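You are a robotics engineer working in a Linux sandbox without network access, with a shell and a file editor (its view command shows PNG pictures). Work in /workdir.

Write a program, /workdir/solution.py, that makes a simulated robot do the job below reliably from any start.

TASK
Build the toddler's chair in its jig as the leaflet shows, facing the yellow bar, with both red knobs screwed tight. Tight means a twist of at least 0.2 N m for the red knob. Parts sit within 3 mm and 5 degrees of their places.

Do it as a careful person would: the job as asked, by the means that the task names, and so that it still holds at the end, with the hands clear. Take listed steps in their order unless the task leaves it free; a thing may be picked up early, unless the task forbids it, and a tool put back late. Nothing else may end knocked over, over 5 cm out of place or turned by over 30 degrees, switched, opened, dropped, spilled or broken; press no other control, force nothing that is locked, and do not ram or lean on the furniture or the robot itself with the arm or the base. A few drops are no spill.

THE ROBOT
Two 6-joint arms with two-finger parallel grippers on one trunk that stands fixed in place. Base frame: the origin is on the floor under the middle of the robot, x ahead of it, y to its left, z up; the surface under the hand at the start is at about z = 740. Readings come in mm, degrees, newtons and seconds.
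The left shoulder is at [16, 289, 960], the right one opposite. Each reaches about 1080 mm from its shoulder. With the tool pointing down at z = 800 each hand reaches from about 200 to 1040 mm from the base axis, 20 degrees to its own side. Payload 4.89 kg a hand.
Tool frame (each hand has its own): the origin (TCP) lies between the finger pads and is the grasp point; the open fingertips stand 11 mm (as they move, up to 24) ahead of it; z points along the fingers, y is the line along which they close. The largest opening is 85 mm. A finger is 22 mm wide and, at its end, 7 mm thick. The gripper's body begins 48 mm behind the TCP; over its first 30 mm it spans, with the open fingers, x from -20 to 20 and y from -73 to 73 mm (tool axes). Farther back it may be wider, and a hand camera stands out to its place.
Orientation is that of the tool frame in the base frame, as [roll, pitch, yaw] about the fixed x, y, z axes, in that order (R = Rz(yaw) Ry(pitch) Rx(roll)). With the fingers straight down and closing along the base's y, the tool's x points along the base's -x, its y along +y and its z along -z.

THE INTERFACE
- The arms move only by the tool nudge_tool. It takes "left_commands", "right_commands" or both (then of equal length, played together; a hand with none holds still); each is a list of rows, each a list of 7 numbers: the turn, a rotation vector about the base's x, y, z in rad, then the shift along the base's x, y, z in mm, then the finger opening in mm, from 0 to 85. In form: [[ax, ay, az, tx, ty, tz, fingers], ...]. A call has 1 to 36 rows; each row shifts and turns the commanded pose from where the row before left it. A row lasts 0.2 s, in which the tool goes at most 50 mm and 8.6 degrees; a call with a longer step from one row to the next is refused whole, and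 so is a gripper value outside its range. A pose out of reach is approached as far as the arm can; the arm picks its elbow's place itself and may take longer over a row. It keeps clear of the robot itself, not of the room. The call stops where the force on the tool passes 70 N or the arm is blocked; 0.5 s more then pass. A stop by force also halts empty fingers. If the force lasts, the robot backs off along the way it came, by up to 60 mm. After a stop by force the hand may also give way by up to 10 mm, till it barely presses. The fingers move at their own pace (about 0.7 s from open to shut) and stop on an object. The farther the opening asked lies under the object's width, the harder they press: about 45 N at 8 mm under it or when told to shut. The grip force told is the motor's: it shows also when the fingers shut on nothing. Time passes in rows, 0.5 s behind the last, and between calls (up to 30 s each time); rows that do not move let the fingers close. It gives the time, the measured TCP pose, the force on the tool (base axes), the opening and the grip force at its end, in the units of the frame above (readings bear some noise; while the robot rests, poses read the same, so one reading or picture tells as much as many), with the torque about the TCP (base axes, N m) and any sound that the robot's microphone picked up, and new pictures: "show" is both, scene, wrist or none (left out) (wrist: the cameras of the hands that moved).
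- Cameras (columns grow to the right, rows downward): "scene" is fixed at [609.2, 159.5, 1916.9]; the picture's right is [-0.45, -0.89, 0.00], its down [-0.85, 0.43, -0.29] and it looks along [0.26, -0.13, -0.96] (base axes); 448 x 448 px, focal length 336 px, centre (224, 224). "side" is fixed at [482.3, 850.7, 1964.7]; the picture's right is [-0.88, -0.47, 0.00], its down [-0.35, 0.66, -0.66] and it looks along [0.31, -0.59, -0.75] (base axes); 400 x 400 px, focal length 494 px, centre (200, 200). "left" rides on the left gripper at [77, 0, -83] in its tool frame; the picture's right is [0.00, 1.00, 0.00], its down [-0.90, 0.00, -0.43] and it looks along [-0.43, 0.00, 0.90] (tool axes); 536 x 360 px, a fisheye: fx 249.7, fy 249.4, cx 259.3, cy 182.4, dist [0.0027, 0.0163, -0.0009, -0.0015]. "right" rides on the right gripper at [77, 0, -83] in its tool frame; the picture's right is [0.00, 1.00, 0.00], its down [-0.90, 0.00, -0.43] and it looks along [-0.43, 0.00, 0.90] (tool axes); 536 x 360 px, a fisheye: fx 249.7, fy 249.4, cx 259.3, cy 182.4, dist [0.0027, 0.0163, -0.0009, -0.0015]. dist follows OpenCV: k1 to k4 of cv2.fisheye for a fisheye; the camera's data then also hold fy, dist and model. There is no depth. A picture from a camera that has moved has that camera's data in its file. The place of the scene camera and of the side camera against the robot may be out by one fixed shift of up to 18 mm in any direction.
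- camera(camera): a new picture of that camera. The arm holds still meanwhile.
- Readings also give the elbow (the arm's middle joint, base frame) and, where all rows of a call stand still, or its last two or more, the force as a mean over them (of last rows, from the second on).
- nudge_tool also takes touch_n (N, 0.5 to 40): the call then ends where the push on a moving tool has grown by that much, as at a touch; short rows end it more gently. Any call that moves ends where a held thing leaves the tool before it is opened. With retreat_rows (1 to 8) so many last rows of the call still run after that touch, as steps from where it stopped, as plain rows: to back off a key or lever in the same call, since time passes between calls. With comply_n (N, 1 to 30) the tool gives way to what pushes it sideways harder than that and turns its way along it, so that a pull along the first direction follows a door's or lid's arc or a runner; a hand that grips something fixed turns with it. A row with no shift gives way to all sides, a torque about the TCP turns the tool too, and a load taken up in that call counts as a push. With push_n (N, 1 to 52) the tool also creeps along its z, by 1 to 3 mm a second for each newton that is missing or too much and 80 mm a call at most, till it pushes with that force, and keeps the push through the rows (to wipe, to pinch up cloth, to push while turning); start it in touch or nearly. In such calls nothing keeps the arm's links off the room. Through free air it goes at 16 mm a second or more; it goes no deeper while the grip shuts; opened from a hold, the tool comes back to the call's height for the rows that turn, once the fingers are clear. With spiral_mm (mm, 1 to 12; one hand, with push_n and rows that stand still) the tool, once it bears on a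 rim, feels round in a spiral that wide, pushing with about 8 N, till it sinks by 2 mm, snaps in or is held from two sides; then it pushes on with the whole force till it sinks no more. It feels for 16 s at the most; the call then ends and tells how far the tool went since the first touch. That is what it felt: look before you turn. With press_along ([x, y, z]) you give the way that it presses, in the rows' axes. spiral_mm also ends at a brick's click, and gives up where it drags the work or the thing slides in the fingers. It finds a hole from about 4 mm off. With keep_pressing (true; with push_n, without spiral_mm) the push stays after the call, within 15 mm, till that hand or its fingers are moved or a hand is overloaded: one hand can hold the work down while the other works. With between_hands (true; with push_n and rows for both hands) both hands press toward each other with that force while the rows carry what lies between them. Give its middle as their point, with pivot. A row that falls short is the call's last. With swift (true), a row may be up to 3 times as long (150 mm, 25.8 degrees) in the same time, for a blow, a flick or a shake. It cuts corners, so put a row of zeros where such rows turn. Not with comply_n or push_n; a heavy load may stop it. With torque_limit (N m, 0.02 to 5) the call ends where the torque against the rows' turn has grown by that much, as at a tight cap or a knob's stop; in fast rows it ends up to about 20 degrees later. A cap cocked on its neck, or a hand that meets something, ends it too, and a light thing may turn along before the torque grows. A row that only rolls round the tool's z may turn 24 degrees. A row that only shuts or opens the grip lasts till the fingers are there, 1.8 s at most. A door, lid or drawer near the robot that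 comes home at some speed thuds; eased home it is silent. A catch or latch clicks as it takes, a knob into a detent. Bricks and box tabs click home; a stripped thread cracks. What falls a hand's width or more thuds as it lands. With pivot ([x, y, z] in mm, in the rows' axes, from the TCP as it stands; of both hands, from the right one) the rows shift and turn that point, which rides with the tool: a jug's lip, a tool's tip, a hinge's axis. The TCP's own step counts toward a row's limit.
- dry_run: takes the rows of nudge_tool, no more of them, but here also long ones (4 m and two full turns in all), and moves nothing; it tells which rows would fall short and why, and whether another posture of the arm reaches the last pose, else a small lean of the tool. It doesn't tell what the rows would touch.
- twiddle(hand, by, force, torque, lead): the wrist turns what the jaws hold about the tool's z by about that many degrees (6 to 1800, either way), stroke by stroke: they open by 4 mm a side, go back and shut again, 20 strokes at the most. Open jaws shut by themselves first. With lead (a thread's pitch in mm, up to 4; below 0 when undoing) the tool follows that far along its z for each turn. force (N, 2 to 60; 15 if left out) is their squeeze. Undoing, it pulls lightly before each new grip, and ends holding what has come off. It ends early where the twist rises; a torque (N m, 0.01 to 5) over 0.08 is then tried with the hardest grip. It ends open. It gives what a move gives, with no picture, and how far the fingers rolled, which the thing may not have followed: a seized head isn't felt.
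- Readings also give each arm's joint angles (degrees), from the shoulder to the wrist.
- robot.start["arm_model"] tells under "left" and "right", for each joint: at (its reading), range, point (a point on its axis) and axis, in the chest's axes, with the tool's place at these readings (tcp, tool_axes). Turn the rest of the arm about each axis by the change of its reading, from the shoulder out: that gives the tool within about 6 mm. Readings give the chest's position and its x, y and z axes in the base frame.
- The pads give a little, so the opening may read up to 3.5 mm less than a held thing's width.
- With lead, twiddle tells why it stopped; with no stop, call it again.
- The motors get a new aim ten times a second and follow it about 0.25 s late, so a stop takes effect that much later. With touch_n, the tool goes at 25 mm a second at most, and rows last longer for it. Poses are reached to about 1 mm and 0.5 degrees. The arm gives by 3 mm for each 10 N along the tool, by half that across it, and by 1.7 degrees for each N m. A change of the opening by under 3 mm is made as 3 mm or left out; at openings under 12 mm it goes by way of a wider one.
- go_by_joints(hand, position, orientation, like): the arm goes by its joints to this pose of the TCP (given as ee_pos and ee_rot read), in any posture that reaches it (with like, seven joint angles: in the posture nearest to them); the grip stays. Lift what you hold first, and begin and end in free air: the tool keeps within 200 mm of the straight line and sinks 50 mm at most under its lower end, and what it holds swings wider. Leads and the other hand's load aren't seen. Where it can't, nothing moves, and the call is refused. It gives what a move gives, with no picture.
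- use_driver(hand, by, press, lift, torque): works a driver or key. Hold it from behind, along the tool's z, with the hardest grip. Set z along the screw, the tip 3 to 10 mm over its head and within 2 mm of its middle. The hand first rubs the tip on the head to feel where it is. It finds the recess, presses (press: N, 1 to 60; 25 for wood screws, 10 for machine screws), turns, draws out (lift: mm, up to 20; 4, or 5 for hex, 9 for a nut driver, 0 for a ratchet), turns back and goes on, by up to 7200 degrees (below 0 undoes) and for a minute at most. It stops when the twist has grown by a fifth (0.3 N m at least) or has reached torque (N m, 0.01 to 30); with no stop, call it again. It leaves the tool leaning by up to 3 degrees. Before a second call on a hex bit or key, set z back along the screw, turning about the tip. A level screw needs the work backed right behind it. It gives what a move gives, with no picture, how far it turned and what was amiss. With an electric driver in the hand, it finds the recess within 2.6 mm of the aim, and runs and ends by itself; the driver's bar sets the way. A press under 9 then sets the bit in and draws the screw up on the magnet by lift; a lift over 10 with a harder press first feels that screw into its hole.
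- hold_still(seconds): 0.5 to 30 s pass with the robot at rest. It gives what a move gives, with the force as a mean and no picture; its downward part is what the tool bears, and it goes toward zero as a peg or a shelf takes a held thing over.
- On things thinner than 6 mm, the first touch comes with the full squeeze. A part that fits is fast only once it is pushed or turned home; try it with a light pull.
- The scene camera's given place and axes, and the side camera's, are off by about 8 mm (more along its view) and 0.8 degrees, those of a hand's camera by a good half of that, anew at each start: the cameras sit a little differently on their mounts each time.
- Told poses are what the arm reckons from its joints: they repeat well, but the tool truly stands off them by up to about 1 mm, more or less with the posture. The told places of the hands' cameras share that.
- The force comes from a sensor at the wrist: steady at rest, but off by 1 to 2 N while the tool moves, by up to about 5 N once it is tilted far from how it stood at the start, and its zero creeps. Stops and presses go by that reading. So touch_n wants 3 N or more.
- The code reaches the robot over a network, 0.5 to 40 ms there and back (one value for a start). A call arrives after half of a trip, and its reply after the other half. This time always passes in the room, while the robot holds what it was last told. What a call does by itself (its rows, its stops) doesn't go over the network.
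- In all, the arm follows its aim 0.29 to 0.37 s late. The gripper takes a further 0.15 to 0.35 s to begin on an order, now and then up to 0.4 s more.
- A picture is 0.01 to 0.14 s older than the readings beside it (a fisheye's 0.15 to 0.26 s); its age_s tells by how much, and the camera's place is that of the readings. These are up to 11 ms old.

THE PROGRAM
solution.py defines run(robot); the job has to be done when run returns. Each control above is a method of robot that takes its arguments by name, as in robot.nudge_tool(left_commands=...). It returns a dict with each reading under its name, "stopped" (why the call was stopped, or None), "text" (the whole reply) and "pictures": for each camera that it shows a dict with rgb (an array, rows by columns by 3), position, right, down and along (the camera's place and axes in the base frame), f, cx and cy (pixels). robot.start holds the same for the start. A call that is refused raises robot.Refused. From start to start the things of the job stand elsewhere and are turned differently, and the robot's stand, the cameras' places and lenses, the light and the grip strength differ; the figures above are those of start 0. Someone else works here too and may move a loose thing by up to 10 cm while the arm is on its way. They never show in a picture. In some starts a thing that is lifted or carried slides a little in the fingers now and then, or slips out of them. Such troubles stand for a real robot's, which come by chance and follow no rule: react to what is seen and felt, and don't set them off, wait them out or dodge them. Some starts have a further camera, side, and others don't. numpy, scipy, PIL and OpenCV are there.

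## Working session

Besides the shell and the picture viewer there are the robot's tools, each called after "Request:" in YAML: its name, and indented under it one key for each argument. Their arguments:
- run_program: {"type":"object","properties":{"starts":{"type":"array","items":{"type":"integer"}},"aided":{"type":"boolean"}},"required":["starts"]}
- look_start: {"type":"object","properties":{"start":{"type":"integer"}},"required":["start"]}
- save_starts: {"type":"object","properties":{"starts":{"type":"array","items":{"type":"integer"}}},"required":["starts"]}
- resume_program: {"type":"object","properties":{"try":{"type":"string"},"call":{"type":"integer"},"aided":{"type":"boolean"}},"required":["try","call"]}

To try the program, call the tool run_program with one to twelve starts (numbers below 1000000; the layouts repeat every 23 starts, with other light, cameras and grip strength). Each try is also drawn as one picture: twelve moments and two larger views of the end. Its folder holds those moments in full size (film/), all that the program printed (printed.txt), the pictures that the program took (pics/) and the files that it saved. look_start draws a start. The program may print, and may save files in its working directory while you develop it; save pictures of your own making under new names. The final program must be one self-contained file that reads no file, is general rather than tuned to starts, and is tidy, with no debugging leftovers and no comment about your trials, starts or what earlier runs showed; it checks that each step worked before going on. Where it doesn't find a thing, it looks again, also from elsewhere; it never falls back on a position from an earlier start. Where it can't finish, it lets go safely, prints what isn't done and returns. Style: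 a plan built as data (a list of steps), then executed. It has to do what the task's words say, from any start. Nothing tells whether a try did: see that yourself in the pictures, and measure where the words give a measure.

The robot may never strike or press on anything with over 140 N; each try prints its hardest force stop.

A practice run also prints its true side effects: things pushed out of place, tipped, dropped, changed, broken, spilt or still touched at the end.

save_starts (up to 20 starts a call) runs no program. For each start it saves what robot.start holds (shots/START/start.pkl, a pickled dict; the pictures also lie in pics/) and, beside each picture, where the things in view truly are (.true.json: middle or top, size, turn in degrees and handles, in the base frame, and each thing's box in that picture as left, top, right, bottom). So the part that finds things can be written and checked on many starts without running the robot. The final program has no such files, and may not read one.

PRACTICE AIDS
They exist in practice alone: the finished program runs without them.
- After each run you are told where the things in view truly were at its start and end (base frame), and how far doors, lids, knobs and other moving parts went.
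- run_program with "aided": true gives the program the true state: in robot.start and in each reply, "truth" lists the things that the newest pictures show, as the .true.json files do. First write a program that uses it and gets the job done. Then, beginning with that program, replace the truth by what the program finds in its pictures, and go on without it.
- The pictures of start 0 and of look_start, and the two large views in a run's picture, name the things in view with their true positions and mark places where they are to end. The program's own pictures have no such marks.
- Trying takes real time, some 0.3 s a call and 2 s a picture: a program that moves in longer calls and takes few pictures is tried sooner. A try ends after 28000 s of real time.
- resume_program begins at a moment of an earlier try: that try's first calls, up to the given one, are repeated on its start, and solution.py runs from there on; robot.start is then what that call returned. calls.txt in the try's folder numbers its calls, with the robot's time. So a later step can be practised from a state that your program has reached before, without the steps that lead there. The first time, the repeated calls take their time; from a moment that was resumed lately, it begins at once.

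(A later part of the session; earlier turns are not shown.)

Request:
run_program:
  starts: [55,57,59,61,62,63,64,65,66,67,68,79]
  aided: true

```text
start 55: the program ran to its end; ended at 2320 s after 1106 calls; force stops 0; side effects: none; picture: runs/031_start55/film.png
truly, at the start (base frame, mm): turned chair leg middle [844.0, -168.0, 823.0], turned -90.0 degrees; turned chair leg middle [844.0, -234.0, 823.0], turned -90.0 degrees; turned chair leg middle [844.0, -300.0, 823.0], turned -90.0 degrees; turned chair leg middle [844.0, -366.0, 823.0], turned -90.0 degrees; bored side stretcher middle [703.0, -534.0, 748.0], turned 9.0 degrees; bored side stretcher middle [736.0, -275.0, 748.0], turned -102.0 degrees; notched cross stretcher middle [975.0, 58.0, 748.0], turned 70.0 degrees; bored chair seat middle [790.0, 290.0, 770.0], turned -90.0 degrees; square back post middle [916.0, -168.0, 852.0], turned -90.0 degrees; square back post middle [916.0, -234.0, 852.0], turned -90.0 degrees; round back spindle middle [916.0, -305.0, 837.0], turned -90.0 degrees; round back spindle middle [916.0, -367.0, 837.0], turned -90.0 degrees; round back spindle middle [916.0, -429.0, 837.0], turned -90.0 degrees; thick top rail middle [966.0, 307.0, 757.0], turned -85.0 degrees; red knob middle [843.0, -433.0, 774.0], turned -95.0 degrees; red knob middle [784.0, -432.0, 774.0], turned -90.0 degrees
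truly, at the end (base frame, mm): turned chair leg middle [870.0, 85.0, 821.0], turned -79.0 degrees; turned chair leg middle [730.0, -85.0, 821.0], turned -93.0 degrees; turned chair leg middle [730.0, 85.0, 821.0], turned -92.0 degrees; turned chair leg middle [870.0, -85.0, 821.0], turned -95.0 degrees; bored side stretcher middle [800.0, 85.0, 804.0], turned 0.0 degrees; bored side stretcher middle [800.0, -85.0, 804.0], turned 180.0 degrees; notched cross stretcher middle [800.0, 0.0, 804.0], turned 90.0 degrees; bored chair seat middle [810.0, 0.0, 888.0], turned -90.0 degrees; square back post middle [901.0, -96.0, 986.0], turned -92.0 degrees; square back post middle [901.0, 96.0, 986.0], turned -92.0 degrees; round back spindle middle [901.0, -48.0, 971.0], turned -75.0 degrees; round back spindle middle [901.0, 0.0, 971.0], turned -73.0 degrees; round back spindle middle [901.0, 48.0, 971.0], turned -90.0 degrees; thick top rail middle [901.0, 0.0, 1063.0], turned -90.0 degrees; red knob middle [901.0, 96.0, 1092.0], turned -130.0 degrees; red knob middle [901.0, -96.0, 1092.0], turned -130.0 degrees
fit a seat: the part slipped out of the fingers
fit a seat: the part slipped out of the fingers
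fit a seat: the part slipped out of the fingers
fit a rail: the part slipped out of the fingers
The chair is built.

start 57: the program ran to its end; ended at 1627 s after 557 calls; force stops 0; side effects: none; picture: runs/031_start57/film.png
truly, at the start (base frame, mm): turned chair leg middle [844.0, -168.0, 823.0], turned -90.0 degrees; turned chair leg middle [844.0, -234.0, 823.0], turned -90.0 degrees; turned chair leg middle [844.0, -300.0, 823.0], turned -90.0 degrees; turned chair leg middle [844.0, -366.0, 823.0], turned -90.0 degrees; bored side stretcher middle [703.0, -321.0, 748.0], turned 129.0 degrees; bored side stretcher middle [633.0, -85.0, 748.0], turned 101.0 degrees; notched cross stretcher middle [1046.0, -35.0, 748.0], turned -21.0 degrees; bored chair seat middle [790.0, 290.0, 770.0], turned -90.0 degrees; square back post middle [916.0, -168.0, 852.0], turned -90.0 degrees; square back post middle [916.0, -234.0, 852.0], turned -90.0 degrees; round back spindle middle [916.0, -305.0, 837.0], turned -90.0 degrees; round back spindle middle [916.0, -367.0, 837.0], turned -90.0 degrees; round back spindle middle [916.0, -429.0, 837.0], turned -90.0 degrees; thick top rail middle [961.0, 354.0, 757.0], turned -87.0 degrees; red knob middle [874.0, -444.0, 774.0], turned -92.0 degrees; red knob middle [784.0, -432.0, 774.0], turned -90.0 degrees
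truly, at the end (base frame, mm): turned chair leg middle [870.0, 85.0, 821.0], turned -86.0 degrees; turned chair leg middle [669.0, -63.0, 775.0], turned -109.0 degrees; turned chair leg middle [730.0, 85.0, 821.0], turned -90.0 degrees; turned chair leg middle [870.0, -85.0, 821.0], turned -81.0 degrees; bored side stretcher middle [703.0, -321.0, 748.0], turned 129.0 degrees; bored side stretcher middle [632.0, -85.0, 748.0], turned 102.0 degrees; notched cross stretcher middle [756.0, -66.0, 779.0], turned 157.0 degrees; bored chair seat middle [790.0, 290.0, 770.0], turned -90.0 degrees; square back post middle [916.0, -168.0, 852.0], turned -90.0 degrees; square back post middle [916.0, -234.0, 852.0], turned -90.0 degrees; round back spindle middle [916.0, -305.0, 837.0], turned -90.0 degrees; round back spindle middle [916.0, -367.0, 837.0], turned -90.0 degrees; round back spindle middle [916.0, -429.0, 837.0], turned -90.0 degrees; thick top rail middle [961.0, 354.0, 757.0], turned -87.0 degrees; red knob middle [874.0, -444.0, 774.0], turned -92.0 degrees; red knob middle [784.0, -432.0, 774.0], turned -90.0 degrees
lay out the bars: the part slipped out of the fingers
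fit a leg: the arm fell short
clear the hands: the arm fell short
fit a leg: the leg is not home
fit a leg: no leg can be had
fit a leg: the leg is not where it was
fit a leg: no leg can be had
fit a leg: no leg can be had
Not done: fitting a leg, fitting a side, fitting a side, fitting a cross, fitting a seat, fitting a spindle, fitting a spindle, fitting a spindle, fitting a post, fitting a post, fitting a rail, fitting a knob, fitting a knob, tightening a knob, tightening a knob

start 59: the program ran to its end; ended at 3860 s after 1332 calls; force stops 0; side effects: none; picture: runs/031_start59/film.png
truly, at the start (base frame, mm): turned chair leg middle [844.0, -118.0, 823.0], turned -90.0 degrees; turned chair leg middle [844.0, -184.0, 823.0], turned -90.0 degrees; turned chair leg middle [844.0, -250.0, 823.0], turned -90.0 degrees; turned chair leg middle [844.0, -316.0, 823.0], turned -90.0 degrees; bored side stretcher middle [628.0, -139.0, 748.0], turned -67.0 degrees; bored side stretcher middle [696.0, -306.0, 748.0], turned -160.0 degrees; notched cross stretcher middle [1006.0, 451.0, 748.0], turned -109.0 degrees; bored chair seat middle [790.0, 340.0, 770.0], turned -90.0 degrees; square back post middle [916.0, -118.0, 852.0], turned -90.0 degrees; square back post middle [916.0, -184.0, 852.0], turned -90.0 degrees; round back spindle middle [916.0, -255.0, 837.0], turned -90.0 degrees; round back spindle middle [916.0, -317.0, 837.0], turned -90.0 degrees; round back spindle middle [916.0, -379.0, 837.0], turned -90.0 degrees; thick top rail middle [1010.0, 38.0, 757.0], turned -113.0 degrees; red knob middle [853.0, -369.0, 774.0], turned -107.0 degrees; red knob middle [784.0, -382.0, 774.0], turned -90.0 degrees
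truly, at the end (base frame, mm): turned chair leg middle [870.0, 135.0, 821.0], turned -90.0 degrees; turned chair leg middle [870.0, -35.0, 821.0], turned -90.0 degrees; turned chair leg middle [730.0, -35.0, 821.0], turned -88.0 degrees; turned chair leg middle [730.0, 135.0, 821.0], turned -90.0 degrees; bored side stretcher middle [800.0, 135.0, 804.0], turned 0.0 degrees; bored side stretcher middle [800.0, -35.0, 804.0], turned -180.0 degrees; notched cross stretcher middle [800.0, 50.0, 804.0], turned 90.0 degrees; bored chair seat middle [810.0, 50.0, 888.0], turned -90.0 degrees; square back post middle [901.0, 146.0, 986.0], turned -90.0 degrees; square back post middle [901.0, -46.0, 986.0], turned -89.0 degrees; round back spindle middle [901.0, 2.0, 971.0], turned -2.0 degrees; round back spindle middle [901.0, 50.0, 971.0], turned -83.0 degrees; round back spindle middle [901.0, 98.0, 971.0], turned -90.0 degrees; thick top rail middle [901.0, 50.0, 1063.0], turned -90.0 degrees; red knob middle [689.0, -138.0, 752.0], turned 86.0 degrees; red knob middle [901.0, 146.0, 1098.0], turned -78.0 degrees
fit a side: the fingers missed the side
fit a cross: the part slipped out of the fingers
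fit a cross: the part slipped out of the fingers
fit a cross: no cross can be had
fit a cross: the part slipped out of the fingers
fit a seat: the part slipped out of the fingers
fit a spindle: the part slipped out of the fingers
fit a knob: the part slipped out of the fingers
fit a knob: the knob is not where it was
fit a knob: no knob can be had
fit a knob: the knob is not where it was
fit a knob: the knob is not where it was
fit a knob: no knob can be had
fit a knob: the knob does not go in
Not done: fitting a knob, tightening a knob, tightening a knob

start 61: the program ran to its end; ended at 2550 s after 1132 calls; force stops 0; side effects: none; picture: runs/031_start61/film.png
truly, at the start (base frame, mm): turned chair leg middle [844.0, -168.0, 823.0], turned -90.0 degrees; turned chair leg middle [844.0, -234.0, 823.0], turned -90.0 degrees; turned chair leg middle [844.0, -300.0, 823.0], turned -90.0 degrees; turned chair leg middle [844.0, -366.0, 823.0], turned -90.0 degrees; bored side stretcher middle [690.0, -416.0, 748.0], turned -76.0 degrees; bored side stretcher middle [629.0, -192.0, 748.0], turned -93.0 degrees; notched cross stretcher middle [958.0, 321.0, 748.0], turned -43.0 degrees; bored chair seat middle [790.0, 290.0, 770.0], turned -90.0 degrees; square back post middle [916.0, -168.0, 852.0], turned -90.0 degrees; square back post middle [916.0, -234.0, 852.0], turned -90.0 degrees; round back spindle middle [916.0, -305.0, 837.0], turned -90.0 degrees; round back spindle middle [916.0, -367.0, 837.0], turned -90.0 degrees; round back spindle middle [916.0, -429.0, 837.0], turned -90.0 degrees; thick top rail middle [1058.0, -73.0, 757.0], turned -109.0 degrees; red knob middle [853.0, -413.0, 774.0], turned -113.0 degrees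; red knob middle [797.0, -420.0, 774.0], turned -90.0 degrees
truly, at the end (base frame, mm): turned chair leg middle [870.0, 85.0, 821.0], turned -98.0 degrees; turned chair leg middle [730.0, -85.0, 821.0], turned -95.0 degrees; turned chair leg middle [730.0, 85.0, 821.0], turned -90.0 degrees; turned chair leg middle [870.0, -85.0, 821.0], turned -97.0 degrees; bored side stretcher middle [800.0, -85.0, 804.0], turned 0.0 degrees; bored side stretcher middle [800.0, 85.0, 804.0], turned 180.0 degrees; notched cross stretcher middle [800.0, 0.0, 804.0], turned -90.0 degrees; bored chair seat middle [810.0, 0.0, 888.0], turned -90.0 degrees; square back post middle [901.0, -96.0, 986.0], turned -92.0 degrees; square back post middle [901.0, 96.0, 986.0], turned -92.0 degrees; round back spindle middle [901.0, 0.0, 971.0], turned -76.0 degrees; round back spindle middle [901.0, -48.0, 971.0], turned 79.0 degrees; round back spindle middle [901.0, 48.0, 971.0], turned -90.0 degrees; thick top rail middle [901.0, 0.0, 1063.0], turned -90.0 degrees; red knob middle [901.0, -96.0, 1092.0], turned -148.0 degrees; red knob middle [901.0, 96.0, 1092.0], turned -120.0 degrees
fit a seat: the seat is not where it was
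fit a seat: the part slipped out of the fingers
fit a seat: the part slipped out of the fingers
fit a seat: the part slipped out of the fingers
fit a spindle: the part slipped out of the fingers
fit a spindle: the part slipped out of the fingers
The chair is built.

start 62: the program ran to its end; ended at 1297 s after 483 calls; force stops 0; side effects: none; picture: runs/031_start62/film.png
truly, at the start (base frame, mm): turned chair leg middle [844.0, -118.0, 823.0], turned -90.0 degrees; turned chair leg middle [844.0, -184.0, 823.0], turned -90.0 degrees; turned chair leg middle [844.0, -250.0, 823.0], turned -90.0 degrees; turned chair leg middle [844.0, -316.0, 823.0], turned -90.0 degrees; bored side stretcher middle [624.0, -163.0, 748.0], turned -82.0 degrees; bored side stretcher middle [683.0, -411.0, 748.0], turned 81.0 degrees; notched cross stretcher middle [1037.0, 410.0, 748.0], turned -91.0 degrees; bored chair seat middle [790.0, 340.0, 770.0], turned -90.0 degrees; square back post middle [916.0, -118.0, 852.0], turned -90.0 degrees; square back post middle [916.0, -184.0, 852.0], turned -90.0 degrees; round back spindle middle [916.0, -255.0, 837.0], turned -90.0 degrees; round back spindle middle [916.0, -317.0, 837.0], turned -90.0 degrees; round back spindle middle [916.0, -379.0, 837.0], turned -90.0 degrees; thick top rail middle [1054.0, 63.0, 757.0], turned 39.0 degrees; red knob middle [873.0, -361.0, 774.0], turned -97.0 degrees; red knob middle [808.0, -382.0, 774.0], turned -87.0 degrees
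truly, at the end (base frame, mm): turned chair leg middle [870.0, 135.0, 821.0], turned -82.0 degrees; turned chair leg middle [870.0, -35.0, 821.0], turned -87.0 degrees; turned chair leg middle [730.0, -35.0, 821.0], turned -82.0 degrees; turned chair leg middle [730.0, 135.0, 821.0], turned -88.0 degrees; bored side stretcher middle [800.0, 135.0, 804.0], turned 0.0 degrees; bored side stretcher middle [800.0, -35.0, 804.0], turned 0.0 degrees; notched cross stretcher middle [800.0, 50.0, 804.0], turned -90.0 degrees; bored chair seat middle [810.0, 50.0, 888.0], turned -90.0 degrees; square back post middle [916.0, -118.0, 852.0], turned -90.0 degrees; square back post middle [916.0, -184.0, 852.0], turned -90.0 degrees; round back spindle middle [901.0, 50.0, 971.0], turned -75.0 degrees; round back spindle middle [901.0, 99.0, 971.0], turned -90.0 degrees; round back spindle middle [981.0, 12.0, 749.0], turned 148.0 degrees; thick top rail middle [989.0, 216.0, 757.0], turned -60.0 degrees; red knob middle [873.0, -361.0, 774.0], turned -97.0 degrees; red knob middle [808.0, -382.0, 774.0], turned -87.0 degrees
fit a spindle: the part slipped out of the fingers
fit a spindle: no spindle can be had
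fit a spindle: no spindle can be had
fit a spindle: no spindle can be had
fit a spindle: no spindle can be had
fit a spindle: no spindle can be had
fit a spindle: no spindle can be had
Not done: fitting a spindle, fitting a post, fitting a post, fitting a rail, fitting a knob, fitting a knob, tightening a knob, tightening a knob

start 63: the program ran to its end; ended at 1025 s after 412 calls; force stops 0; side effects: none; picture: runs/031_start63/film.png
truly, at the start (base frame, mm): turned chair leg middle [844.0, -68.0, 823.0], turned -90.0 degrees; turned chair leg middle [844.0, -134.0, 823.0], turned -90.0 degrees; turned chair leg middle [844.0, -200.0, 823.0], turned -90.0 degrees; turned chair leg middle [844.0, -266.0, 823.0], turned -90.0 degrees; bored side stretcher middle [782.0, -427.0, 748.0], turned -170.0 degrees; bored side stretcher middle [738.0, -149.0, 748.0], turned -90.0 degrees; notched cross stretcher middle [954.0, 358.0, 748.0], turned 89.0 degrees; bored chair seat middle [790.0, 390.0, 770.0], turned -90.0 degrees; square back post middle [916.0, -68.0, 852.0], turned -90.0 degrees; square back post middle [916.0, -134.0, 852.0], turned -90.0 degrees; round back spindle middle [916.0, -205.0, 837.0], turned -90.0 degrees; round back spindle middle [916.0, -267.0, 837.0], turned -90.0 degrees; round back spindle middle [916.0, -329.0, 837.0], turned -90.0 degrees; thick top rail middle [1048.0, 95.0, 757.0], turned 161.0 degrees; red knob middle [875.0, -315.0, 774.0], turned -90.0 degrees; red knob middle [829.0, -334.0, 774.0], turned -103.0 degrees
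truly, at the end (base frame, mm): turned chair leg middle [870.0, 185.0, 821.0], turned -90.0 degrees; turned chair leg middle [870.0, 15.0, 821.0], turned -86.0 degrees; turned chair leg middle [730.0, 185.0, 821.0], turned -90.0 degrees; turned chair leg middle [730.0, 15.0, 821.0], turned -89.0 degrees; bored side stretcher middle [800.0, 15.0, 804.0], turned -180.0 degrees; bored side stretcher middle [800.0, 185.0, 804.0], turned 0.0 degrees; notched cross stretcher middle [800.0, 100.0, 804.0], turned 90.0 degrees; bored chair seat middle [657.0, 393.0, 762.0], turned -87.0 degrees; square back post middle [916.0, -68.0, 852.0], turned -90.0 degrees; square back post middle [916.0, -134.0, 852.0], turned -90.0 degrees; round back spindle middle [916.0, -205.0, 837.0], turned -90.0 degrees; round back spindle middle [916.0, -267.0, 837.0], turned -90.0 degrees; round back spindle middle [916.0, -329.0, 837.0], turned -90.0 degrees; thick top rail middle [626.0, -17.0, 757.0], turned 90.0 degrees; red knob middle [875.0, -315.0, 774.0], turned -90.0 degrees; red knob middle [829.0, -334.0, 774.0], turned -103.0 degrees
fit a side: the part slipped out of the fingers
fit a seat: the part slipped out of the fingers
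fit a seat: no seat can be had
fit a seat: no seat can be had
fit a seat: no seat can be had
fit a seat: no seat can be had
fit a seat: no seat can be had
Not done: fitting a seat, fitting a spindle, fitting a spindle, fitting a spindle, fitting a post, fitting a post, fitting a rail, fitting a knob, fitting a knob, tightening a knob, tightening a knob

start 64: the program ran to its end; ended at 2061 s after 881 calls; force stops 0; side effects: chair knob2 on the floor; picture: runs/031_start64/film.png
truly, at the start (base frame, mm): turned chair leg middle [844.0, -118.0, 823.0], turned -90.0 degrees; turned chair leg middle [844.0, -184.0, 823.0], turned -90.0 degrees; turned chair leg middle [844.0, -250.0, 823.0], turned -90.0 degrees; turned chair leg middle [844.0, -316.0, 823.0], turned -90.0 degrees; bored side stretcher middle [663.0, -171.0, 748.0], turned 94.0 degrees; bored side stretcher middle [718.0, -461.0, 748.0], turned -12.0 degrees; notched cross stretcher middle [961.0, 336.0, 748.0], turned -77.0 degrees; bored chair seat middle [790.0, 340.0, 770.0], turned -90.0 degrees; square back post middle [916.0, -118.0, 852.0], turned -90.0 degrees; square back post middle [916.0, -184.0, 852.0], turned -90.0 degrees; round back spindle middle [916.0, -255.0, 837.0], turned -90.0 degrees; round back spindle middle [916.0, -317.0, 837.0], turned -90.0 degrees; round back spindle middle [916.0, -379.0, 837.0], turned -90.0 degrees; thick top rail middle [983.0, 46.0, 757.0], turned 75.0 degrees; red knob middle [877.0, -385.0, 774.0], turned -92.0 degrees; red knob middle [803.0, -370.0, 774.0], turned -86.0 degrees
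truly, at the end (base frame, mm): turned chair leg middle [870.0, 135.0, 821.0], turned -88.0 degrees; turned chair leg middle [870.0, -35.0, 821.0], turned -90.0 degrees; turned chair leg middle [730.0, -35.0, 821.0], turned -90.0 degrees; turned chair leg middle [730.0, 135.0, 821.0], turned -90.0 degrees; bored side stretcher middle [800.0, 135.0, 804.0], turned 180.0 degrees; bored side stretcher middle [800.0, -35.0, 804.0], turned 0.0 degrees; notched cross stretcher middle [800.0, 50.0, 804.0], turned -90.0 degrees; bored chair seat middle [810.0, 50.0, 888.0], turned -90.0 degrees; square back post middle [900.0, 146.0, 986.0], turned -90.0 degrees; square back post middle [900.0, -46.0, 986.0], turned -90.0 degrees; round back spindle middle [900.0, 2.0, 971.0], turned -75.0 degrees; round back spindle middle [900.0, 50.0, 971.0], turned -75.0 degrees; round back spindle middle [900.0, 98.0, 971.0], turned -88.0 degrees; thick top rail middle [900.0, 50.0, 1063.0], turned 90.0 degrees; red knob middle [900.0, 146.0, 1098.0], turned -81.0 degrees; red knob middle [-978.0, -431.0, 13.0], turned -138.0 degrees
fit a cross: the part slipped out of the fingers
fit a cross: the part slipped out of the fingers
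fit a seat: the part slipped out of the fingers
fit a knob: the part slipped out of the fingers
fit a knob: no knob can be had
fit a knob: no knob can be had
fit a knob: no knob can be had
fit a knob: no knob can be had
fit a knob: no knob can be had
fit a knob: no knob can be had
Not done: fitting a knob, tightening a knob, tightening a knob

start 65: the program ran to its end; ended at 2197 s after 1096 calls; force stops 0; side effects: none; picture: runs/031_start65/film.png
truly, at the start (base frame, mm): turned chair leg middle [844.0, -18.0, 823.0], turned -90.0 degrees; turned chair leg middle [844.0, -84.0, 823.0], turned -90.0 degrees; turned chair leg middle [844.0, -150.0, 823.0], turned -90.0 degrees; turned chair leg middle [844.0, -216.0, 823.0], turned -90.0 degrees; bored side stretcher middle [776.0, -378.0, 748.0], turned -2.0 degrees; bored side stretcher middle [667.0, -92.0, 748.0], turned -66.0 degrees; notched cross stretcher middle [952.0, 447.0, 748.0], turned 84.0 degrees; bored chair seat middle [790.0, 440.0, 770.0], turned -90.0 degrees; square back post middle [916.0, -18.0, 852.0], turned -90.0 degrees; square back post middle [916.0, -84.0, 852.0], turned -90.0 degrees; round back spindle middle [916.0, -155.0, 837.0], turned -90.0 degrees; round back spindle middle [916.0, -217.0, 837.0], turned -90.0 degrees; round back spindle middle [916.0, -279.0, 837.0], turned -90.0 degrees; thick top rail middle [1073.0, 147.0, 757.0], turned -69.0 degrees; red knob middle [866.0, -278.0, 774.0], turned -83.0 degrees; red knob middle [800.0, -282.0, 774.0], turned -101.0 degrees
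truly, at the end (base frame, mm): turned chair leg middle [870.0, 235.0, 821.0], turned -98.0 degrees; turned chair leg middle [870.0, 65.0, 821.0], turned -95.0 degrees; turned chair leg middle [730.0, 235.0, 821.0], turned -93.0 degrees; turned chair leg middle [730.0, 65.0, 821.0], turned -95.0 degrees; bored side stretcher middle [800.0, 65.0, 804.0], turned 0.0 degrees; bored side stretcher middle [800.0, 235.0, 804.0], turned 0.0 degrees; notched cross stretcher middle [800.0, 150.0, 804.0], turned 90.0 degrees; bored chair seat middle [810.0, 150.0, 888.0], turned -90.0 degrees; square back post middle [901.0, 54.0, 986.0], turned -92.0 degrees; square back post middle [901.0, 246.0, 986.0], turned -92.0 degrees; round back spindle middle [901.0, 102.0, 971.0], turned -76.0 degrees; round back spindle middle [901.0, 150.0, 971.0], turned -76.0 degrees; round back spindle middle [901.0, 198.0, 971.0], turned -91.0 degrees; thick top rail middle [901.0, 150.0, 1063.0], turned -90.0 degrees; red knob middle [901.0, 54.0, 1092.0], turned -111.0 degrees; red knob middle [901.0, 246.0, 1092.0], turned -134.0 degrees
fit a seat: the part slipped out of the fingers
clear the hands: the seat slipped out
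fit a post: the part slipped out of the fingers
solution.py:2208: UserWarning: Gimbal lock detected. Setting third angle to zero since it is not possible to uniquely determine all angles.
  if after: after(self, r, *a, **k)
solution.py:2206: UserWarning: Gimbal lock detected. Setting third angle to zero since it is not possible to uniquely determine all angles.
  if before: before(self, *a, **k)
The chair is built.

start 66: the program ran to its end; ended at 2600 s after 1253 calls; force stops 0; side effects: none; picture: runs/031_start66/film.png
truly, at the start (base frame, mm): turned chair leg middle [844.0, -118.0, 823.0], turned -90.0 degrees; turned chair leg middle [844.0, -184.0, 823.0], turned -90.0 degrees; turned chair leg middle [844.0, -250.0, 823.0], turned -90.0 degrees; turned chair leg middle [844.0, -316.0, 823.0], turned -90.0 degrees; bored side stretcher middle [674.0, -219.0, 748.0], turned -65.0 degrees; bored side stretcher middle [648.0, 78.0, 748.0], turned 67.0 degrees; notched cross stretcher middle [1039.0, 349.0, 748.0], turned -90.0 degrees; bored chair seat middle [790.0, 340.0, 770.0], turned -90.0 degrees; square back post middle [916.0, -118.0, 852.0], turned -90.0 degrees; square back post middle [916.0, -184.0, 852.0], turned -90.0 degrees; round back spindle middle [916.0, -255.0, 837.0], turned -90.0 degrees; round back spindle middle [916.0, -317.0, 837.0], turned -90.0 degrees; round back spindle middle [916.0, -379.0, 837.0], turned -90.0 degrees; thick top rail middle [963.0, 353.0, 757.0], turned -97.0 degrees; red knob middle [869.0, -386.0, 774.0], turned -81.0 degrees; red knob middle [805.0, -390.0, 774.0], turned -64.0 degrees
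truly, at the end (base frame, mm): turned chair leg middle [870.0, 135.0, 821.0], turned -92.0 degrees; turned chair leg middle [870.0, -35.0, 821.0], turned -94.0 degrees; turned chair leg middle [730.0, 135.0, 821.0], turned -92.0 degrees; turned chair leg middle [730.0, -35.0, 821.0], turned -103.0 degrees; bored side stretcher middle [800.0, 135.0, 804.0], turned 0.0 degrees; bored side stretcher middle [800.0, -35.0, 804.0], turned 0.0 degrees; notched cross stretcher middle [800.0, 50.0, 804.0], turned -90.0 degrees; bored chair seat middle [810.0, 50.0, 888.0], turned -90.0 degrees; square back post middle [901.0, 146.0, 986.0], turned -92.0 degrees; square back post middle [901.0, -46.0, 986.0], turned -92.0 degrees; round back spindle middle [901.0, 2.0, 971.0], turned -76.0 degrees; round back spindle middle [901.0, 50.0, 971.0], turned -73.0 degrees; round back spindle middle [901.0, 98.0, 971.0], turned -90.0 degrees; thick top rail middle [901.0, 50.0, 1063.0], turned -90.0 degrees; red knob middle [901.0, 146.0, 1092.0], turned -121.0 degrees; red knob middle [901.0, -46.0, 1092.0], turned -93.0 degrees
fit a leg: the part slipped out of the fingers
fit a cross: the part slipped out of the fingers
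fit a cross: the part slipped out of the fingers
fit a seat: the part slipped out of the fingers
The chair is built.

start 67: the program ran to its end; ended at 2512 s after 1189 calls; force stops 0; side effects: none; picture: runs/031_start67/film.png
truly, at the start (base frame, mm): turned chair leg middle [844.0, -118.0, 823.0], turned -90.0 degrees; turned chair leg middle [844.0, -184.0, 823.0], turned -90.0 degrees; turned chair leg middle [844.0, -250.0, 823.0], turned -90.0 degrees; turned chair leg middle [844.0, -316.0, 823.0], turned -90.0 degrees; bored side stretcher middle [703.0, -173.0, 748.0], turned -24.0 degrees; bored side stretcher middle [674.0, -356.0, 748.0], turned 59.0 degrees; notched cross stretcher middle [1035.0, 350.0, 748.0], turned -90.0 degrees; bored chair seat middle [790.0, 340.0, 770.0], turned -90.0 degrees; square back post middle [916.0, -118.0, 852.0], turned -90.0 degrees; square back post middle [916.0, -184.0, 852.0], turned -90.0 degrees; round back spindle middle [916.0, -255.0, 837.0], turned -90.0 degrees; round back spindle middle [916.0, -317.0, 837.0], turned -90.0 degrees; round back spindle middle [916.0, -379.0, 837.0], turned -90.0 degrees; thick top rail middle [994.0, 307.0, 757.0], turned -89.0 degrees; red knob middle [829.0, -385.0, 774.0], turned -101.0 degrees; red knob middle [784.0, -382.0, 774.0], turned -90.0 degrees
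truly, at the end (base frame, mm): turned chair leg middle [730.0, -35.0, 821.0], turned 10.0 degrees; turned chair leg middle [870.0, 135.0, 821.0], turned -91.0 degrees; turned chair leg middle [730.0, 135.0, 821.0], turned -101.0 degrees; turned chair leg middle [870.0, -35.0, 821.0], turned -99.0 degrees; bored side stretcher middle [800.0, 135.0, 804.0], turned 0.0 degrees; bored side stretcher middle [800.0, -35.0, 804.0], turned 0.0 degrees; notched cross stretcher middle [800.0, 50.0, 804.0], turned -90.0 degrees; bored chair seat middle [810.0, 50.0, 888.0], turned -90.0 degrees; square back post middle [901.0, 146.0, 986.0], turned -92.0 degrees; square back post middle [901.0, -46.0, 986.0], turned -92.0 degrees; round back spindle middle [901.0, 2.0, 971.0], turned 172.0 degrees; round back spindle middle [901.0, 50.0, 971.0], turned -76.0 degrees; round back spindle middle [901.0, 98.0, 971.0], turned -90.0 degrees; thick top rail middle [901.0, 50.0, 1063.0], turned -90.0 degrees; red knob middle [901.0, -46.0, 1092.0], turned -133.0 degrees; red knob middle [901.0, 146.0, 1092.0], turned -107.0 degrees
lay out the bars: the part slipped out of the fingers
fit a leg: the part slipped out of the fingers
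clear the hands: the leg slipped out
fit a seat: the part slipped out of the fingers
fit a spindle: the part slipped out of the fingers
The chair is built.

start 68: the program ran to its end; ended at 2258 s after 995 calls; force stops 0; side effects: none; picture: runs/031_start68/film.png
truly, at the start (base frame, mm): turned chair leg middle [844.0, -18.0, 823.0], turned -90.0 degrees; turned chair leg middle [844.0, -84.0, 823.0], turned -90.0 degrees; turned chair leg middle [844.0, -150.0, 823.0], turned -90.0 degrees; turned chair leg middle [844.0, -216.0, 823.0], turned -90.0 degrees; bored side stretcher middle [727.0, -149.0, 748.0], turned 133.0 degrees; bored side stretcher middle [1020.0, 123.0, 748.0], turned -176.0 degrees; notched cross stretcher middle [804.0, 321.0, 748.0], turned 169.0 degrees; bored chair seat middle [790.0, 440.0, 770.0], turned -90.0 degrees; square back post middle [916.0, -18.0, 852.0], turned -90.0 degrees; square back post middle [916.0, -84.0, 852.0], turned -90.0 degrees; round back spindle middle [916.0, -155.0, 837.0], turned -90.0 degrees; round back spindle middle [916.0, -217.0, 837.0], turned -90.0 degrees; round back spindle middle [916.0, -279.0, 837.0], turned -90.0 degrees; thick top rail middle [978.0, 453.0, 757.0], turned -73.0 degrees; red knob middle [876.0, -272.0, 774.0], turned -89.0 degrees; red knob middle [818.0, -285.0, 774.0], turned -86.0 degrees
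truly, at the end (base frame, mm): turned chair leg middle [870.0, 235.0, 821.0], turned -84.0 degrees; turned chair leg middle [870.0, 65.0, 821.0], turned -93.0 degrees; turned chair leg middle [730.0, 235.0, 821.0], turned -90.0 degrees; turned chair leg middle [730.0, 65.0, 821.0], turned -87.0 degrees; bored side stretcher middle [800.0, 235.0, 804.0], turned 180.0 degrees; bored side stretcher middle [800.0, 65.0, 804.0], turned 180.0 degrees; notched cross stretcher middle [800.0, 150.0, 804.0], turned 90.0 degrees; bored chair seat middle [810.0, 150.0, 888.0], turned -90.0 degrees; square back post middle [901.0, 54.0, 986.0], turned -92.0 degrees; square back post middle [901.0, 246.0, 986.0], turned -92.0 degrees; round back spindle middle [901.0, 102.0, 971.0], turned -75.0 degrees; round back spindle middle [901.0, 150.0, 971.0], turned -76.0 degrees; round back spindle middle [901.0, 198.0, 971.0], turned -79.0 degrees; thick top rail middle [901.0, 150.0, 1063.0], turned -90.0 degrees; red knob middle [901.0, 54.0, 1092.0], turned -124.0 degrees; red knob middle [901.0, 246.0, 1092.0], turned -109.0 degrees
lay out the bars: the side is not where it was
fit a seat: the seat is not where it was
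fit a seat: the part slipped out of the fingers
fit a post: the part slipped out of the fingers
solution.py:2208: UserWarning: Gimbal lock detected. Setting third angle to zero since it is not possible to uniquely determine all angles.
  if after: after(self, r, *a, **k)
solution.py:2206: UserWarning: Gimbal lock detected. Setting third angle to zero since it is not possible to uniquely determine all angles.
  if before: before(self, *a, **k)
The chair is built.

start 79: the program ran to its end; ended at 2511 s after 749 calls; force stops 0; side effects: none; picture: runs/031_start79/film.png
truly, at the start (base frame, mm): turned chair leg middle [844.0, -168.0, 823.0], turned -90.0 degrees; turned chair leg middle [844.0, -234.0, 823.0], turned -90.0 degrees; turned chair leg middle [844.0, -300.0, 823.0], turned -90.0 degrees; turned chair leg middle [844.0, -366.0, 823.0], turned -90.0 degrees; bored side stretcher middle [646.0, -105.0, 748.0], turned 78.0 degrees; bored side stretcher middle [1031.0, -370.0, 748.0], turned -117.0 degrees; notched cross stretcher middle [1006.0, 237.0, 748.0], turned -90.0 degrees; bored chair seat middle [790.0, 290.0, 770.0], turned -90.0 degrees; square back post middle [916.0, -168.0, 852.0], turned -90.0 degrees; square back post middle [916.0, -234.0, 852.0], turned -90.0 degrees; round back spindle middle [916.0, -305.0, 837.0], turned -90.0 degrees; round back spindle middle [916.0, -367.0, 837.0], turned -90.0 degrees; round back spindle middle [916.0, -429.0, 837.0], turned -90.0 degrees; thick top rail middle [945.0, 340.0, 757.0], turned -97.0 degrees; red knob middle [850.0, -417.0, 774.0], turned -86.0 degrees; red knob middle [802.0, -441.0, 774.0], turned -86.0 degrees
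truly, at the end (base frame, mm): turned chair leg middle [870.0, 85.0, 821.0], turned -81.0 degrees; turned chair leg middle [730.0, -85.0, 821.0], turned -99.0 degrees; turned chair leg middle [730.0, 85.0, 821.0], turned -88.0 degrees; turned chair leg middle [870.0, -85.0, 821.0], turned -90.0 degrees; bored side stretcher middle [800.0, 85.0, 804.0], turned 0.0 degrees; bored side stretcher middle [800.0, -85.0, 804.0], turned -180.0 degrees; notched cross stretcher middle [629.0, -111.0, 752.0], turned 90.0 degrees; bored chair seat middle [790.0, 290.0, 770.0], turned -90.0 degrees; square back post middle [916.0, -168.0, 852.0], turned -90.0 degrees; square back post middle [916.0, -234.0, 852.0], turned -90.0 degrees; round back spindle middle [916.0, -305.0, 837.0], turned -90.0 degrees; round back spindle middle [916.0, -367.0, 837.0], turned -90.0 degrees; round back spindle middle [916.0, -429.0, 837.0], turned -90.0 degrees; thick top rail middle [772.0, 37.0, 829.0], turned -84.0 degrees; red knob middle [850.0, -417.0, 774.0], turned -86.0 degrees; red knob middle [802.0, -441.0, 774.0], turned -86.0 degrees
fit a cross: the part slipped out of the fingers
lay out the bars: the part slipped out of the fingers
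fit a cross: no cross can be had
fit a cross: no cross can be had
fit a cross: the cross is not where it was
fit a cross: no cross can be had
fit a cross: no cross can be had
Not done: fitting a cross, fitting a seat, fitting a spindle, fitting a spindle, fitting a spindle, fitting a post, fitting a post, fitting a rail, fitting a knob, fitting a knob, tightening a knob, tightening a knob
```

```bash
cd /workdir; for s in 57 59 62 63 64 79; do echo "== $s"; grep -E "^DROP|INSPECTED|^MISHAP|^  take|^  search|put_away" runs/031_start$s/log.txt | sed -E 's/\.[0-9]*//g; s/ +/ /g; s/\[ /[/g; s/ \]/]/g; s/ way .*goal/ >/; s/ score [-0-9]*//' | awk '/DROP|MISHAP/{f=1} f' | grep -v "take \(leg\|side\|post\|spindle\) [a-z]* plain \[[0-9]* [-0-9]* 74[078]\] rpy\[-*0 -*0" | cut -c1-130 | head -${N:-32}; done 2>&1 | head -150
```

```text
== 57
DROP cross from [736 -68 971] rpy[-0 0 139] jig [799 0]
MISHAP the part slipped out of the fingers
 search cross [756 -88 782] rpy[177 0 -12] true [757, -89, 774] tilt 180 err [-0 0 1] lean 177
 INSPECTED cross True [756 -88 783] rpy[179 -0 -12] true [757, -89, 774] tilt 180 err [-0 1 1] lean 179
MISHAP the arm fell short
 put_away leg
MISHAP the arm fell short
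 put_away leg
 take leg right plain [651 -412 755] rpy[-97 74 -155] > [729 -84 746] rpy[0 0 -45]
MISHAP the leg is not home
 search leg [693 -43 779] rpy[-88 -53 -113] true [730, -85, 862] tilt 3 err [33 13 -81] lean 89
 search cross [635 -47 761] rpy[1 -8 -23] true [756, -66, 779] tilt 90 err [-121 19 -10] lean 8
 INSPECTED leg False [693 -43 779] rpy[-88 -53 -113] true [669, -63, 775] tilt 98 err [94 -9 6] lean 89
 INSPECTED cross False [635 -47 761] rpy[1 -8 -23] true [756, -66, 779] tilt 90 err [-121 19 -10] lean 8
 search leg [693 -42 781] rpy[-88 -70 -113] true [669, -63, 775] tilt 98 err [94 -7 7] lean 89
 search cross [635 -51 767] rpy[-15 -12 -23] true [756, -66, 779] tilt 90 err [-121 17 -4] lean 19
 INSPECTED leg False [693 -42 781] rpy[-88 -70 -113] true [669, -63, 775] tilt 98 err [94 -7 7] lean 89
 INSPECTED cross False [635 -51 767] rpy[-15 -12 -23] true [756, -66, 779] tilt 90 err [-121 17 -4] lean 19
MISHAP no leg can be had
 search leg [693 -41 781] rpy[-91 -54 -111] true [669, -63, 775] tilt 98 err [94 -7 6] lean 90
 search cross [635 -42 777] rpy[151 -9 -24] true [756, -66, 779] tilt 90 err [-121 20 -8] lean 150
 INSPECTED leg False [693 -41 781] rpy[-91 -54 -111] true [669, -63, 775] tilt 98 err [94 -7 6] lean 90
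 INSPECTED cross False [635 -42 777] rpy[151 -9 -24] true [756, -66, 779] tilt 90 err [-121 20 -8] lean 150
 search leg [692 -43 780] rpy[88 54 66] true [669, -63, 775] tilt 98 err [93 -8 6] lean 89
 search cross [636 -47 760] rpy[-2 9 155] true [756, -66, 779] tilt 90 err [-121 19 -11] lean 9
 INSPECTED leg True [692 -42 783] rpy[90 -0 69] true [669, -63, 775] tilt 98 err [93 -6 8] lean 90
 INSPECTED cross False [636 -47 760] rpy[-2 9 155] true [756, -66, 779] tilt 90 err [-121 19 -11] lean 9
 take leg right plain [692 -42 783] rpy[90 -0 69] > [729 -84 746] rpy[0 0 90]
MISHAP the leg is not where it was
 search leg [692 -43 780] rpy[90 2 68] true [669, -63, 775] tilt 98 err [94 -7 6] lean 90
 search cross [636 -48 760] rpy[3 9 156] true [756, -66, 779] tilt 90 err [-121 18 -11] lean 10
 INSPECTED leg False [692 -43 780] rpy[90 2 68] true [669, -63, 775] tilt 98 err [94 -7 6] lean 90
== 59
MISHAP the fingers missed the side
 search side [679 -220 740] rpy[0 0 19] true [681, -219, 748] tilt 0 err [-1 -1 0] lean 0
 INSPECTED side True [680 -219 740] rpy[0 0 19] true [681, -219, 748] tilt 0 err [-1 -1 0] lean 0
 take cross left plain [1005 449 740] rpy[0 0 70] > [798 49 796] rpy[0 0 90]
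DROP cross from [1004 450 789] rpy[-0 -0 71] jig [799 49]
MISHAP the part slipped out of the fingers
 search cross [979 457 753] rpy[86 0 71] true [987, 456, 752] tilt 90 err [-0 -1 2] lean 86
 INSPECTED cross True [978 457 752] rpy[89 -0 71] true [987, 456, 752] tilt 90 err [-1 -1 0] lean 89
 take cross left plain [978 457 752] rpy[89 -0 71] > False
 put_away cross
 take cross left plain [653 -174 752] rpy[90 0 -90] > False
 put_away cross
 take cross left plain [653 -171 752] rpy[90 0 -90] > False
 put_away cross
 take cross left plain [653 -171 752] rpy[90 0 -90] > False
 put_away cross
 take cross left plain [653 -170 752] rpy[90 0 -90] > False
MISHAP the part slipped out of the fingers
 search cross [659 -171 753] rpy[94 -0 -88] true [652, -171, 752] tilt 90 err [-1 -1 1] lean 94
 INSPECTED cross True [660 -170 751] rpy[91 -0 -88] true [652, -171, 752] tilt 90 err [0 -0 -0] lean 91
 take cross right plain [660 -170 751] rpy[91 -0 -88] > False
 put_away cross
 take cross left plain [653 -172 752] rpy[90 0 -90] > False
 put_away cross
 take cross left plain [653 -171 752] rpy[90 0 -90] > False
 put_away cross
 take cross left plain [653 -171 752] rpy[90 0 -89] > False
 put_away cross
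 take cross left plain [653 -172 752] rpy[90 0 -89] > False
 put_away cross
MISHAP no cross can be had
 take cross left plain [653 -171 752] rpy[90 -0 -89] > False
== 62
DROP spindle from [894 17 933] rpy[0 -0 -0] jig [800 51]
MISHAP the part slipped out of the fingers
 search spindle [1029 88 751] rpy[90 61 -32] true [981, 12, 749] tilt 91 err [1 0 2] lean 90
 INSPECTED spindle True [1030 90 751] rpy[90 0 -32] true [981, 12, 749] tilt 91 err [1 3 2] lean 90
MISHAP no spindle can be had
MISHAP no spindle can be had
MISHAP no spindle can be had
MISHAP no spindle can be had
MISHAP no spindle can be had
MISHAP no spindle can be had
== 63
DROP side from [797 -50 926] rpy[0 0 1] jig [800 99]
MISHAP the part slipped out of the fingers
 search side [799 -125 758] rpy[1 -11 2] true [798, -125, 766] tilt 11 err [0 -1 0] lean 11
 INSPECTED side True [799 -125 758] rpy[-0 -11 2] true [798, -125, 766] tilt 11 err [0 -0 -0] lean 11
 take side right plain [799 -125 758] rpy[-0 -11 2] > [799 13 796] rpy[0 0 -0]
 take cross left plain [955 356 740] rpy[0 0 88] > [799 98 796] rpy[0 0 89]
 take seat left scoop [790 388 762] rpy[0 0 0] > [809 98 889] rpy[0 1 -0]
DROP seat from [761 387 972] rpy[-0 12 -0] jig [800 99]
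MISHAP the part slipped out of the fingers
 search seat [659 391 758] rpy[-0 -9 3] true [657, 393, 762] tilt 9 err [1 -1 4] lean 9
 INSPECTED seat True [658 391 755] rpy[-0 -9 2] true [657, 393, 762] tilt 9 err [1 -1 1] lean 9
MISHAP no seat can be had
MISHAP no seat can be had
MISHAP no seat can be had
MISHAP no seat can be had
MISHAP no seat can be had
== 64
DROP cross from [790 333 829] rpy[-0 0 103] jig [799 49]
MISHAP the part slipped out of the fingers
 search cross [789 334 779] rpy[-1 0 103] true [789, 336, 786] tilt 0 err [0 -1 1] lean 1
 INSPECTED cross True [788 333 779] rpy[0 -0 103] true [789, 336, 786] tilt 0 err [-1 -2 1] lean 0
 take cross left plain [788 333 779] rpy[0 -0 103] > [798 49 796] rpy[0 0 89]
DROP cross from [796 105 858] rpy[0 0 92] jig [799 49]
MISHAP the part slipped out of the fingers
 search cross [788 183 803] rpy[28 10 100] true [792, 186, 810] tilt 27 err [-0 -1 1] lean 30
 INSPECTED cross True [787 181 804] rpy[24 10 100] true [792, 186, 810] tilt 27 err [-1 -2 1] lean 25
 take cross left plain [787 181 804] rpy[24 10 100] > [798 49 796] rpy[0 0 89]
 take seat left scoop [790 339 762] rpy[0 0 -0] > [808 49 889] rpy[0 1 -0]
DROP seat from [814 339 875] rpy[0 71 0] jig [799 49]
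MISHAP the part slipped out of the fingers
 put_away seat
 take seat left scoop [800 337 762] rpy[0 0 0] > [808 49 889] rpy[0 1 -0]
 take rail left plain [625 70 740] rpy[0 0 90] > [899 49 1046] rpy[0 0 89]
 take knob right plain [803 -371 762] rpy[0 0 2] > [900 145 1086] rpy[0 0 14]
DROP knob from [814 -182 919] rpy[0 -0 6] jig [799 49]
MISHAP the part slipped out of the fingers
 search knob None None
 search knob None None
 take knob right plain [877 -385 762] rpy[0 0 -1] > [900 145 1086] rpy[0 0 -0]
MISHAP no knob can be had
 search knob None None
 search knob None None
MISHAP no knob can be had
 search knob None None
 search knob None None
MISHAP no knob can be had
 search knob None None
 search knob None None
MISHAP no knob can be had
== 79
DROP cross from [729 0 925] rpy[-0 -0 90] jig [799 1]
MISHAP the part slipped out of the fingers
 search cross [729 0 886] rpy[0 -0 -89] true [730, 0, 896] tilt 0 err [-0 0 -1] lean 0
 INSPECTED cross True [729 1 888] rpy[-0 0 -89] true [730, 0, 896] tilt 0 err [-1 2 0] lean 0
 take rail left plain [969 237 740] rpy[0 0 89] > [629 -112 740] rpy[0 0 90]
DROP rail from [701 -19 944] rpy[-0 0 89] jig [799 1]
MISHAP the part slipped out of the fingers
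 search cross [659 -3 752] rpy[88 0 83] true [668, -5, 752] tilt 90 err [-0 1 1] lean 88
 search rail [772 37 844] rpy[179 0 96] true [772, 37, 829] tilt 180 err [0 0 -1] lean 179
 INSPECTED cross True [660 -3 751] rpy[87 0 82] true [668, -5, 752] tilt 90 err [1 1 -0] lean 87
 INSPECTED rail True [772 37 846] rpy[179 -0 96] true [772, 37, 829] tilt 180 err [0 1 0] lean 179
 take cross right plain [660 -3 751] rpy[87 0 82] > False
 put_away cross
 take cross left plain [638 -111 752] rpy[90 0 -89] > False
 put_away cross
 take cross left plain [636 -112 752] rpy[90 0 -90] > False
 put_away cross
 take cross left plain [636 -112 752] rpy[90 0 -90] > False
 put_away cross
 take cross left plain [636 -112 752] rpy[90 0 -90] > False
 put_away cross
MISHAP no cross can be had
```

```bash
cd /workdir && grep -A400 "^DROP knob" runs/031_start59/log.txt | grep -E "^DROP|INSPECTED|^MISHAP|^  take|^  search|put_away|find|sight|gauge|look0.*right',\)XX" | sed -E 's/ +/ /g; s/\[ /[/g; s/ \]/]/g; s/ way .*goal/ >/' | cut -c1-170 | head -70; grep -n "DROP knob\|MISHAP.*knob" runs/031_start59/log.txt | cut -c1-80; wc -l runs/031_start59/log.txt
```

```text
DROP knob from [837.6 -19.1 1012.2] rpy[-0.1 0.3 10.2] jig [799. 49.]
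MISHAP the part slipped out of the fingers
 find knob 1 0.48 [865.6 -82.8 762.] rpy[0. 0. 3.8]
 find knob 27 0.66 [861. -74.7 769.2] rpy[96.2 6.8 56.4]
 search knob [861. -74.7 769.2] rpy[96.2 6.8 56.4] true [869.0, -80.0, 770.0] tilt 107 err [2. -2. -2.] lean 96
 find knob 20 0.57 [878.6 -78.8 777.4] rpy[139. 0. -80.6]
 INSPECTED knob True [878.6 -78.8 777.4] rpy[139. 0. -80.6] true [869.0, -80.0, 770.0] tilt 107 err [1. -0. -2.] lean 138
 take knob right plain score 5.8 [783.2 -383.5 762.] rpy[0. 0. -0.] > [899.6 145.2 1086.] rpy[0. 0. 15.]
 sight knob 0.78 [2.3 1.4 0.] true [784.0, -382.0, 774.0] tilt 0 err [1. -0. 0.] lean 0
 sight knob 0.72 [1. 0. 0.] true [784.0, -382.0, 774.0] tilt 0 err [3. -0. 0.] lean 0
 gauge knob 0.72 vs home [-6.6 -4.1 20.3] rpy[0.2 0.1 14.9] hold [18.2 -0.3 16.] rpy[155.9 -56.8 -151.8]
 gauge knob 0.69 vs home [-0.5 0.9 20.1] rpy[-0.1 -0.2 15.] hold [18.5 0.2 15.6] rpy[155.9 -56.8 -151.8]
 gauge knob 0.76 vs home [2.4 1.1 6.2] rpy[0. 0.3 15.] hold [17.5 -0.4 17.2] rpy[155.9 -56.8 -151.8]
 gauge knob 0.77 vs home [2.4 1. 6.2] rpy[0. 0.3 15.] hold [17.6 -0.4 17.1] rpy[155.9 -56.8 -151.8]
 gauge knob 0.76 vs home [-0.1 0.3 7.7] rpy[0.1 0.4 15.] hold [17.4 -0.5 17.] rpy[155.9 -56.8 -151.8]
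 gauge knob 0.77 vs home [0. 0.4 -0.1] rpy[0. -0.5 15.] hold [17.8 -0.3 17.] rpy[155.9 -56.8 -151.8]
 take knob right skewed score 2.1 [878.6 -78.8 777.4] rpy[139. 0. -80.6] > [654.2 -102. 763.8] rpy[143. -19.1 -113.5]
 sight knob 0.36 [-1.7 -0.4 0.] true [869.0, -80.0, 770.0] tilt 107 err [-0. -0. -2.] lean 138
 sight knob 0.30 [0.2 -0.2 0.] true [869.0, -80.0, 770.0] tilt 107 err [0. -1. -2.] lean 138
MISHAP the knob is not where it was
 find knob 1 0.51 [866.3 -84.8 762.] rpy[0. 0. 0.]
 find knob 28 0.63 [869.7 -81.8 754.5] rpy[3.7 -5.5 -145.4]
 search knob [869.7 -81.8 754.5] rpy[3.7 -5.5 -145.4] true [869.0, -80.0, 770.0] tilt 107 err [1. -1. -3.] lean 6
 find knob 20 0.00 None
 INSPECTED knob False [869.7 -81.8 754.5] rpy[3.7 -5.5 -145.4] true [869.0, -80.0, 770.0] tilt 107 err [1. -1. -3.] lean 6
 find knob 1 0.00 None
 find knob 25 0.62 [879. -83.8 776.5] rpy[130.2 0. -88.7]
 search knob [879. -83.8 776.5] rpy[130.2 0. -88.7] true [869.0, -80.0, 770.0] tilt 107 err [0. -4. -2.] lean 130
 find knob 20 0.00 None
 INSPECTED knob False [879. -83.8 776.5] rpy[130.2 0. -88.7] true [869.0, -80.0, 770.0] tilt 107 err [0. -4. -2.] lean 130
MISHAP no knob can be had
 find knob 1 0.47 [867.5 -84.7 762.] rpy[0. 0. 7.5]
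 find knob 27 0.66 [880.2 -80.1 768.5] rpy[99.2 -0.7 -79.]
 search knob [880.2 -80.1 768.5] rpy[99.2 -0.7 -79.] true [869.0, -80.0, 770.0] tilt 107 err [-1. -2. -4.] lean 99
 find knob 20 0.00 None
 INSPECTED knob False [880.2 -80.1 768.5] rpy[99.2 -0.7 -79.] true [869.0, -80.0, 770.0] tilt 107 err [-1. -2. -4.] lean 99
 find knob 1 0.51 [866.9 -85. 762.] rpy[0. 0. 3.1]
 find knob 25 0.66 [875.3 -84.2 756.4] rpy[20.4 -12.6 -96.1]
 search knob [875.3 -84.2 756.4] rpy[20.4 -12.6 -96.1] true [869.0, -80.0, 770.0] tilt 107 err [2. -1. -2.] lean 23
 find knob 20 0.59 [878. -80.4 777.5] rpy[139. -0. -100.]
 INSPECTED knob True [878. -80.4 777.5] rpy[139. -0. -100.] true [869.0, -80.0, 770.0] tilt 107 err [1. 1. -2.] lean 139
 take knob right skewed score 2.1 [878. -80.4 777.5] rpy[139. -0. -100.] > [654.2 -102. 763.8] rpy[143. -19.1 -113.5]
 sight knob 0.47 [-0.5 -1.3 0.] true [869.0, -80.0, 770.0] tilt 107 err [0. -1. -2.] lean 138
 sight knob 0.29 [1.1 -1.8 0.] true [869.0, -80.0, 770.0] tilt 107 err [1. -3. -2.] lean 138
MISHAP the knob is not where it was
 find knob 1 0.50 [868. -83.6 762.] rpy[0. 0. 0.9]
 find knob 22 0.67 [878.3 -81.9 777.5] rpy[135. -2.7 -89.1]
 search knob [878.3 -81.9 777.5] rpy[135. -2.7 -89.1] true [869.0, -80.0, 770.0] tilt 107 err [0. -3. -1.] lean 134
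 find knob 20 0.00 None
 INSPECTED knob False [878.3 -81.9 777.5] rpy[135. -2.7 -89.1] true [869.0, -80.0, 770.0] tilt 107 err [0. -3. -1.] lean 134
 find knob 1 0.47 [864.1 -83.2 762.] rpy[0. 0. 1.9]
 find knob 27 0.67 [867.2 -82.6 756.3] rpy[5.9 9.6 59.8]
 search knob [867.2 -82.6 756.3] rpy[5.9 9.6 59.8] true [869.0, -80.0, 770.0] tilt 107 err [0. -1. -1.] lean 11
 find knob 20 0.55 [866.3 -70.7 776.8] rpy[139. 0. 25.]
 INSPECTED knob True [866.3 -70.7 776.8] rpy[139. 0. 25.] true [869.0, -80.0, 770.0] tilt 107 err [1. 2. -3.] lean 139
 take knob right skewed score 2.0 [866.3 -70.7 776.8] rpy[139. 0. 25.] > [686. -128.8 763.8] rpy[139. 0. 0.]
 sight knob 0.27 [-1.4 -2.4 0.] true [869.0, -80.0, 770.0] tilt 107 err [-1. -1. -3.] lean 138
MISHAP the knob is not where it was
 find knob 1 0.47 [867. -83.5 762.] rpy[0. 0. 0.1]
 find knob 28 0.61 [878.3 -78.1 774.3] rpy[121.2 9.2 -59.]
 search knob [878.3 -78.1 774.3] rpy[121.2 9.2 -59.] true [869.0, -80.0, 770.0] tilt 107 err [-0. -3. -2.] lean 120
1192:DROP knob from [ 837.6  -19.1 1012.2] rpy[-0.1  0.3 10.2] jig [799.  49.]
1295:MISHAP the knob is not where it was
1377:MISHAP no knob can be had
1466:MISHAP the knob is not where it was
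1553:MISHAP the knob is not where it was
1636:MISHAP no knob can be had
1766:MISHAP the knob does not go in
1777 runs/031_start59/log.txt
```

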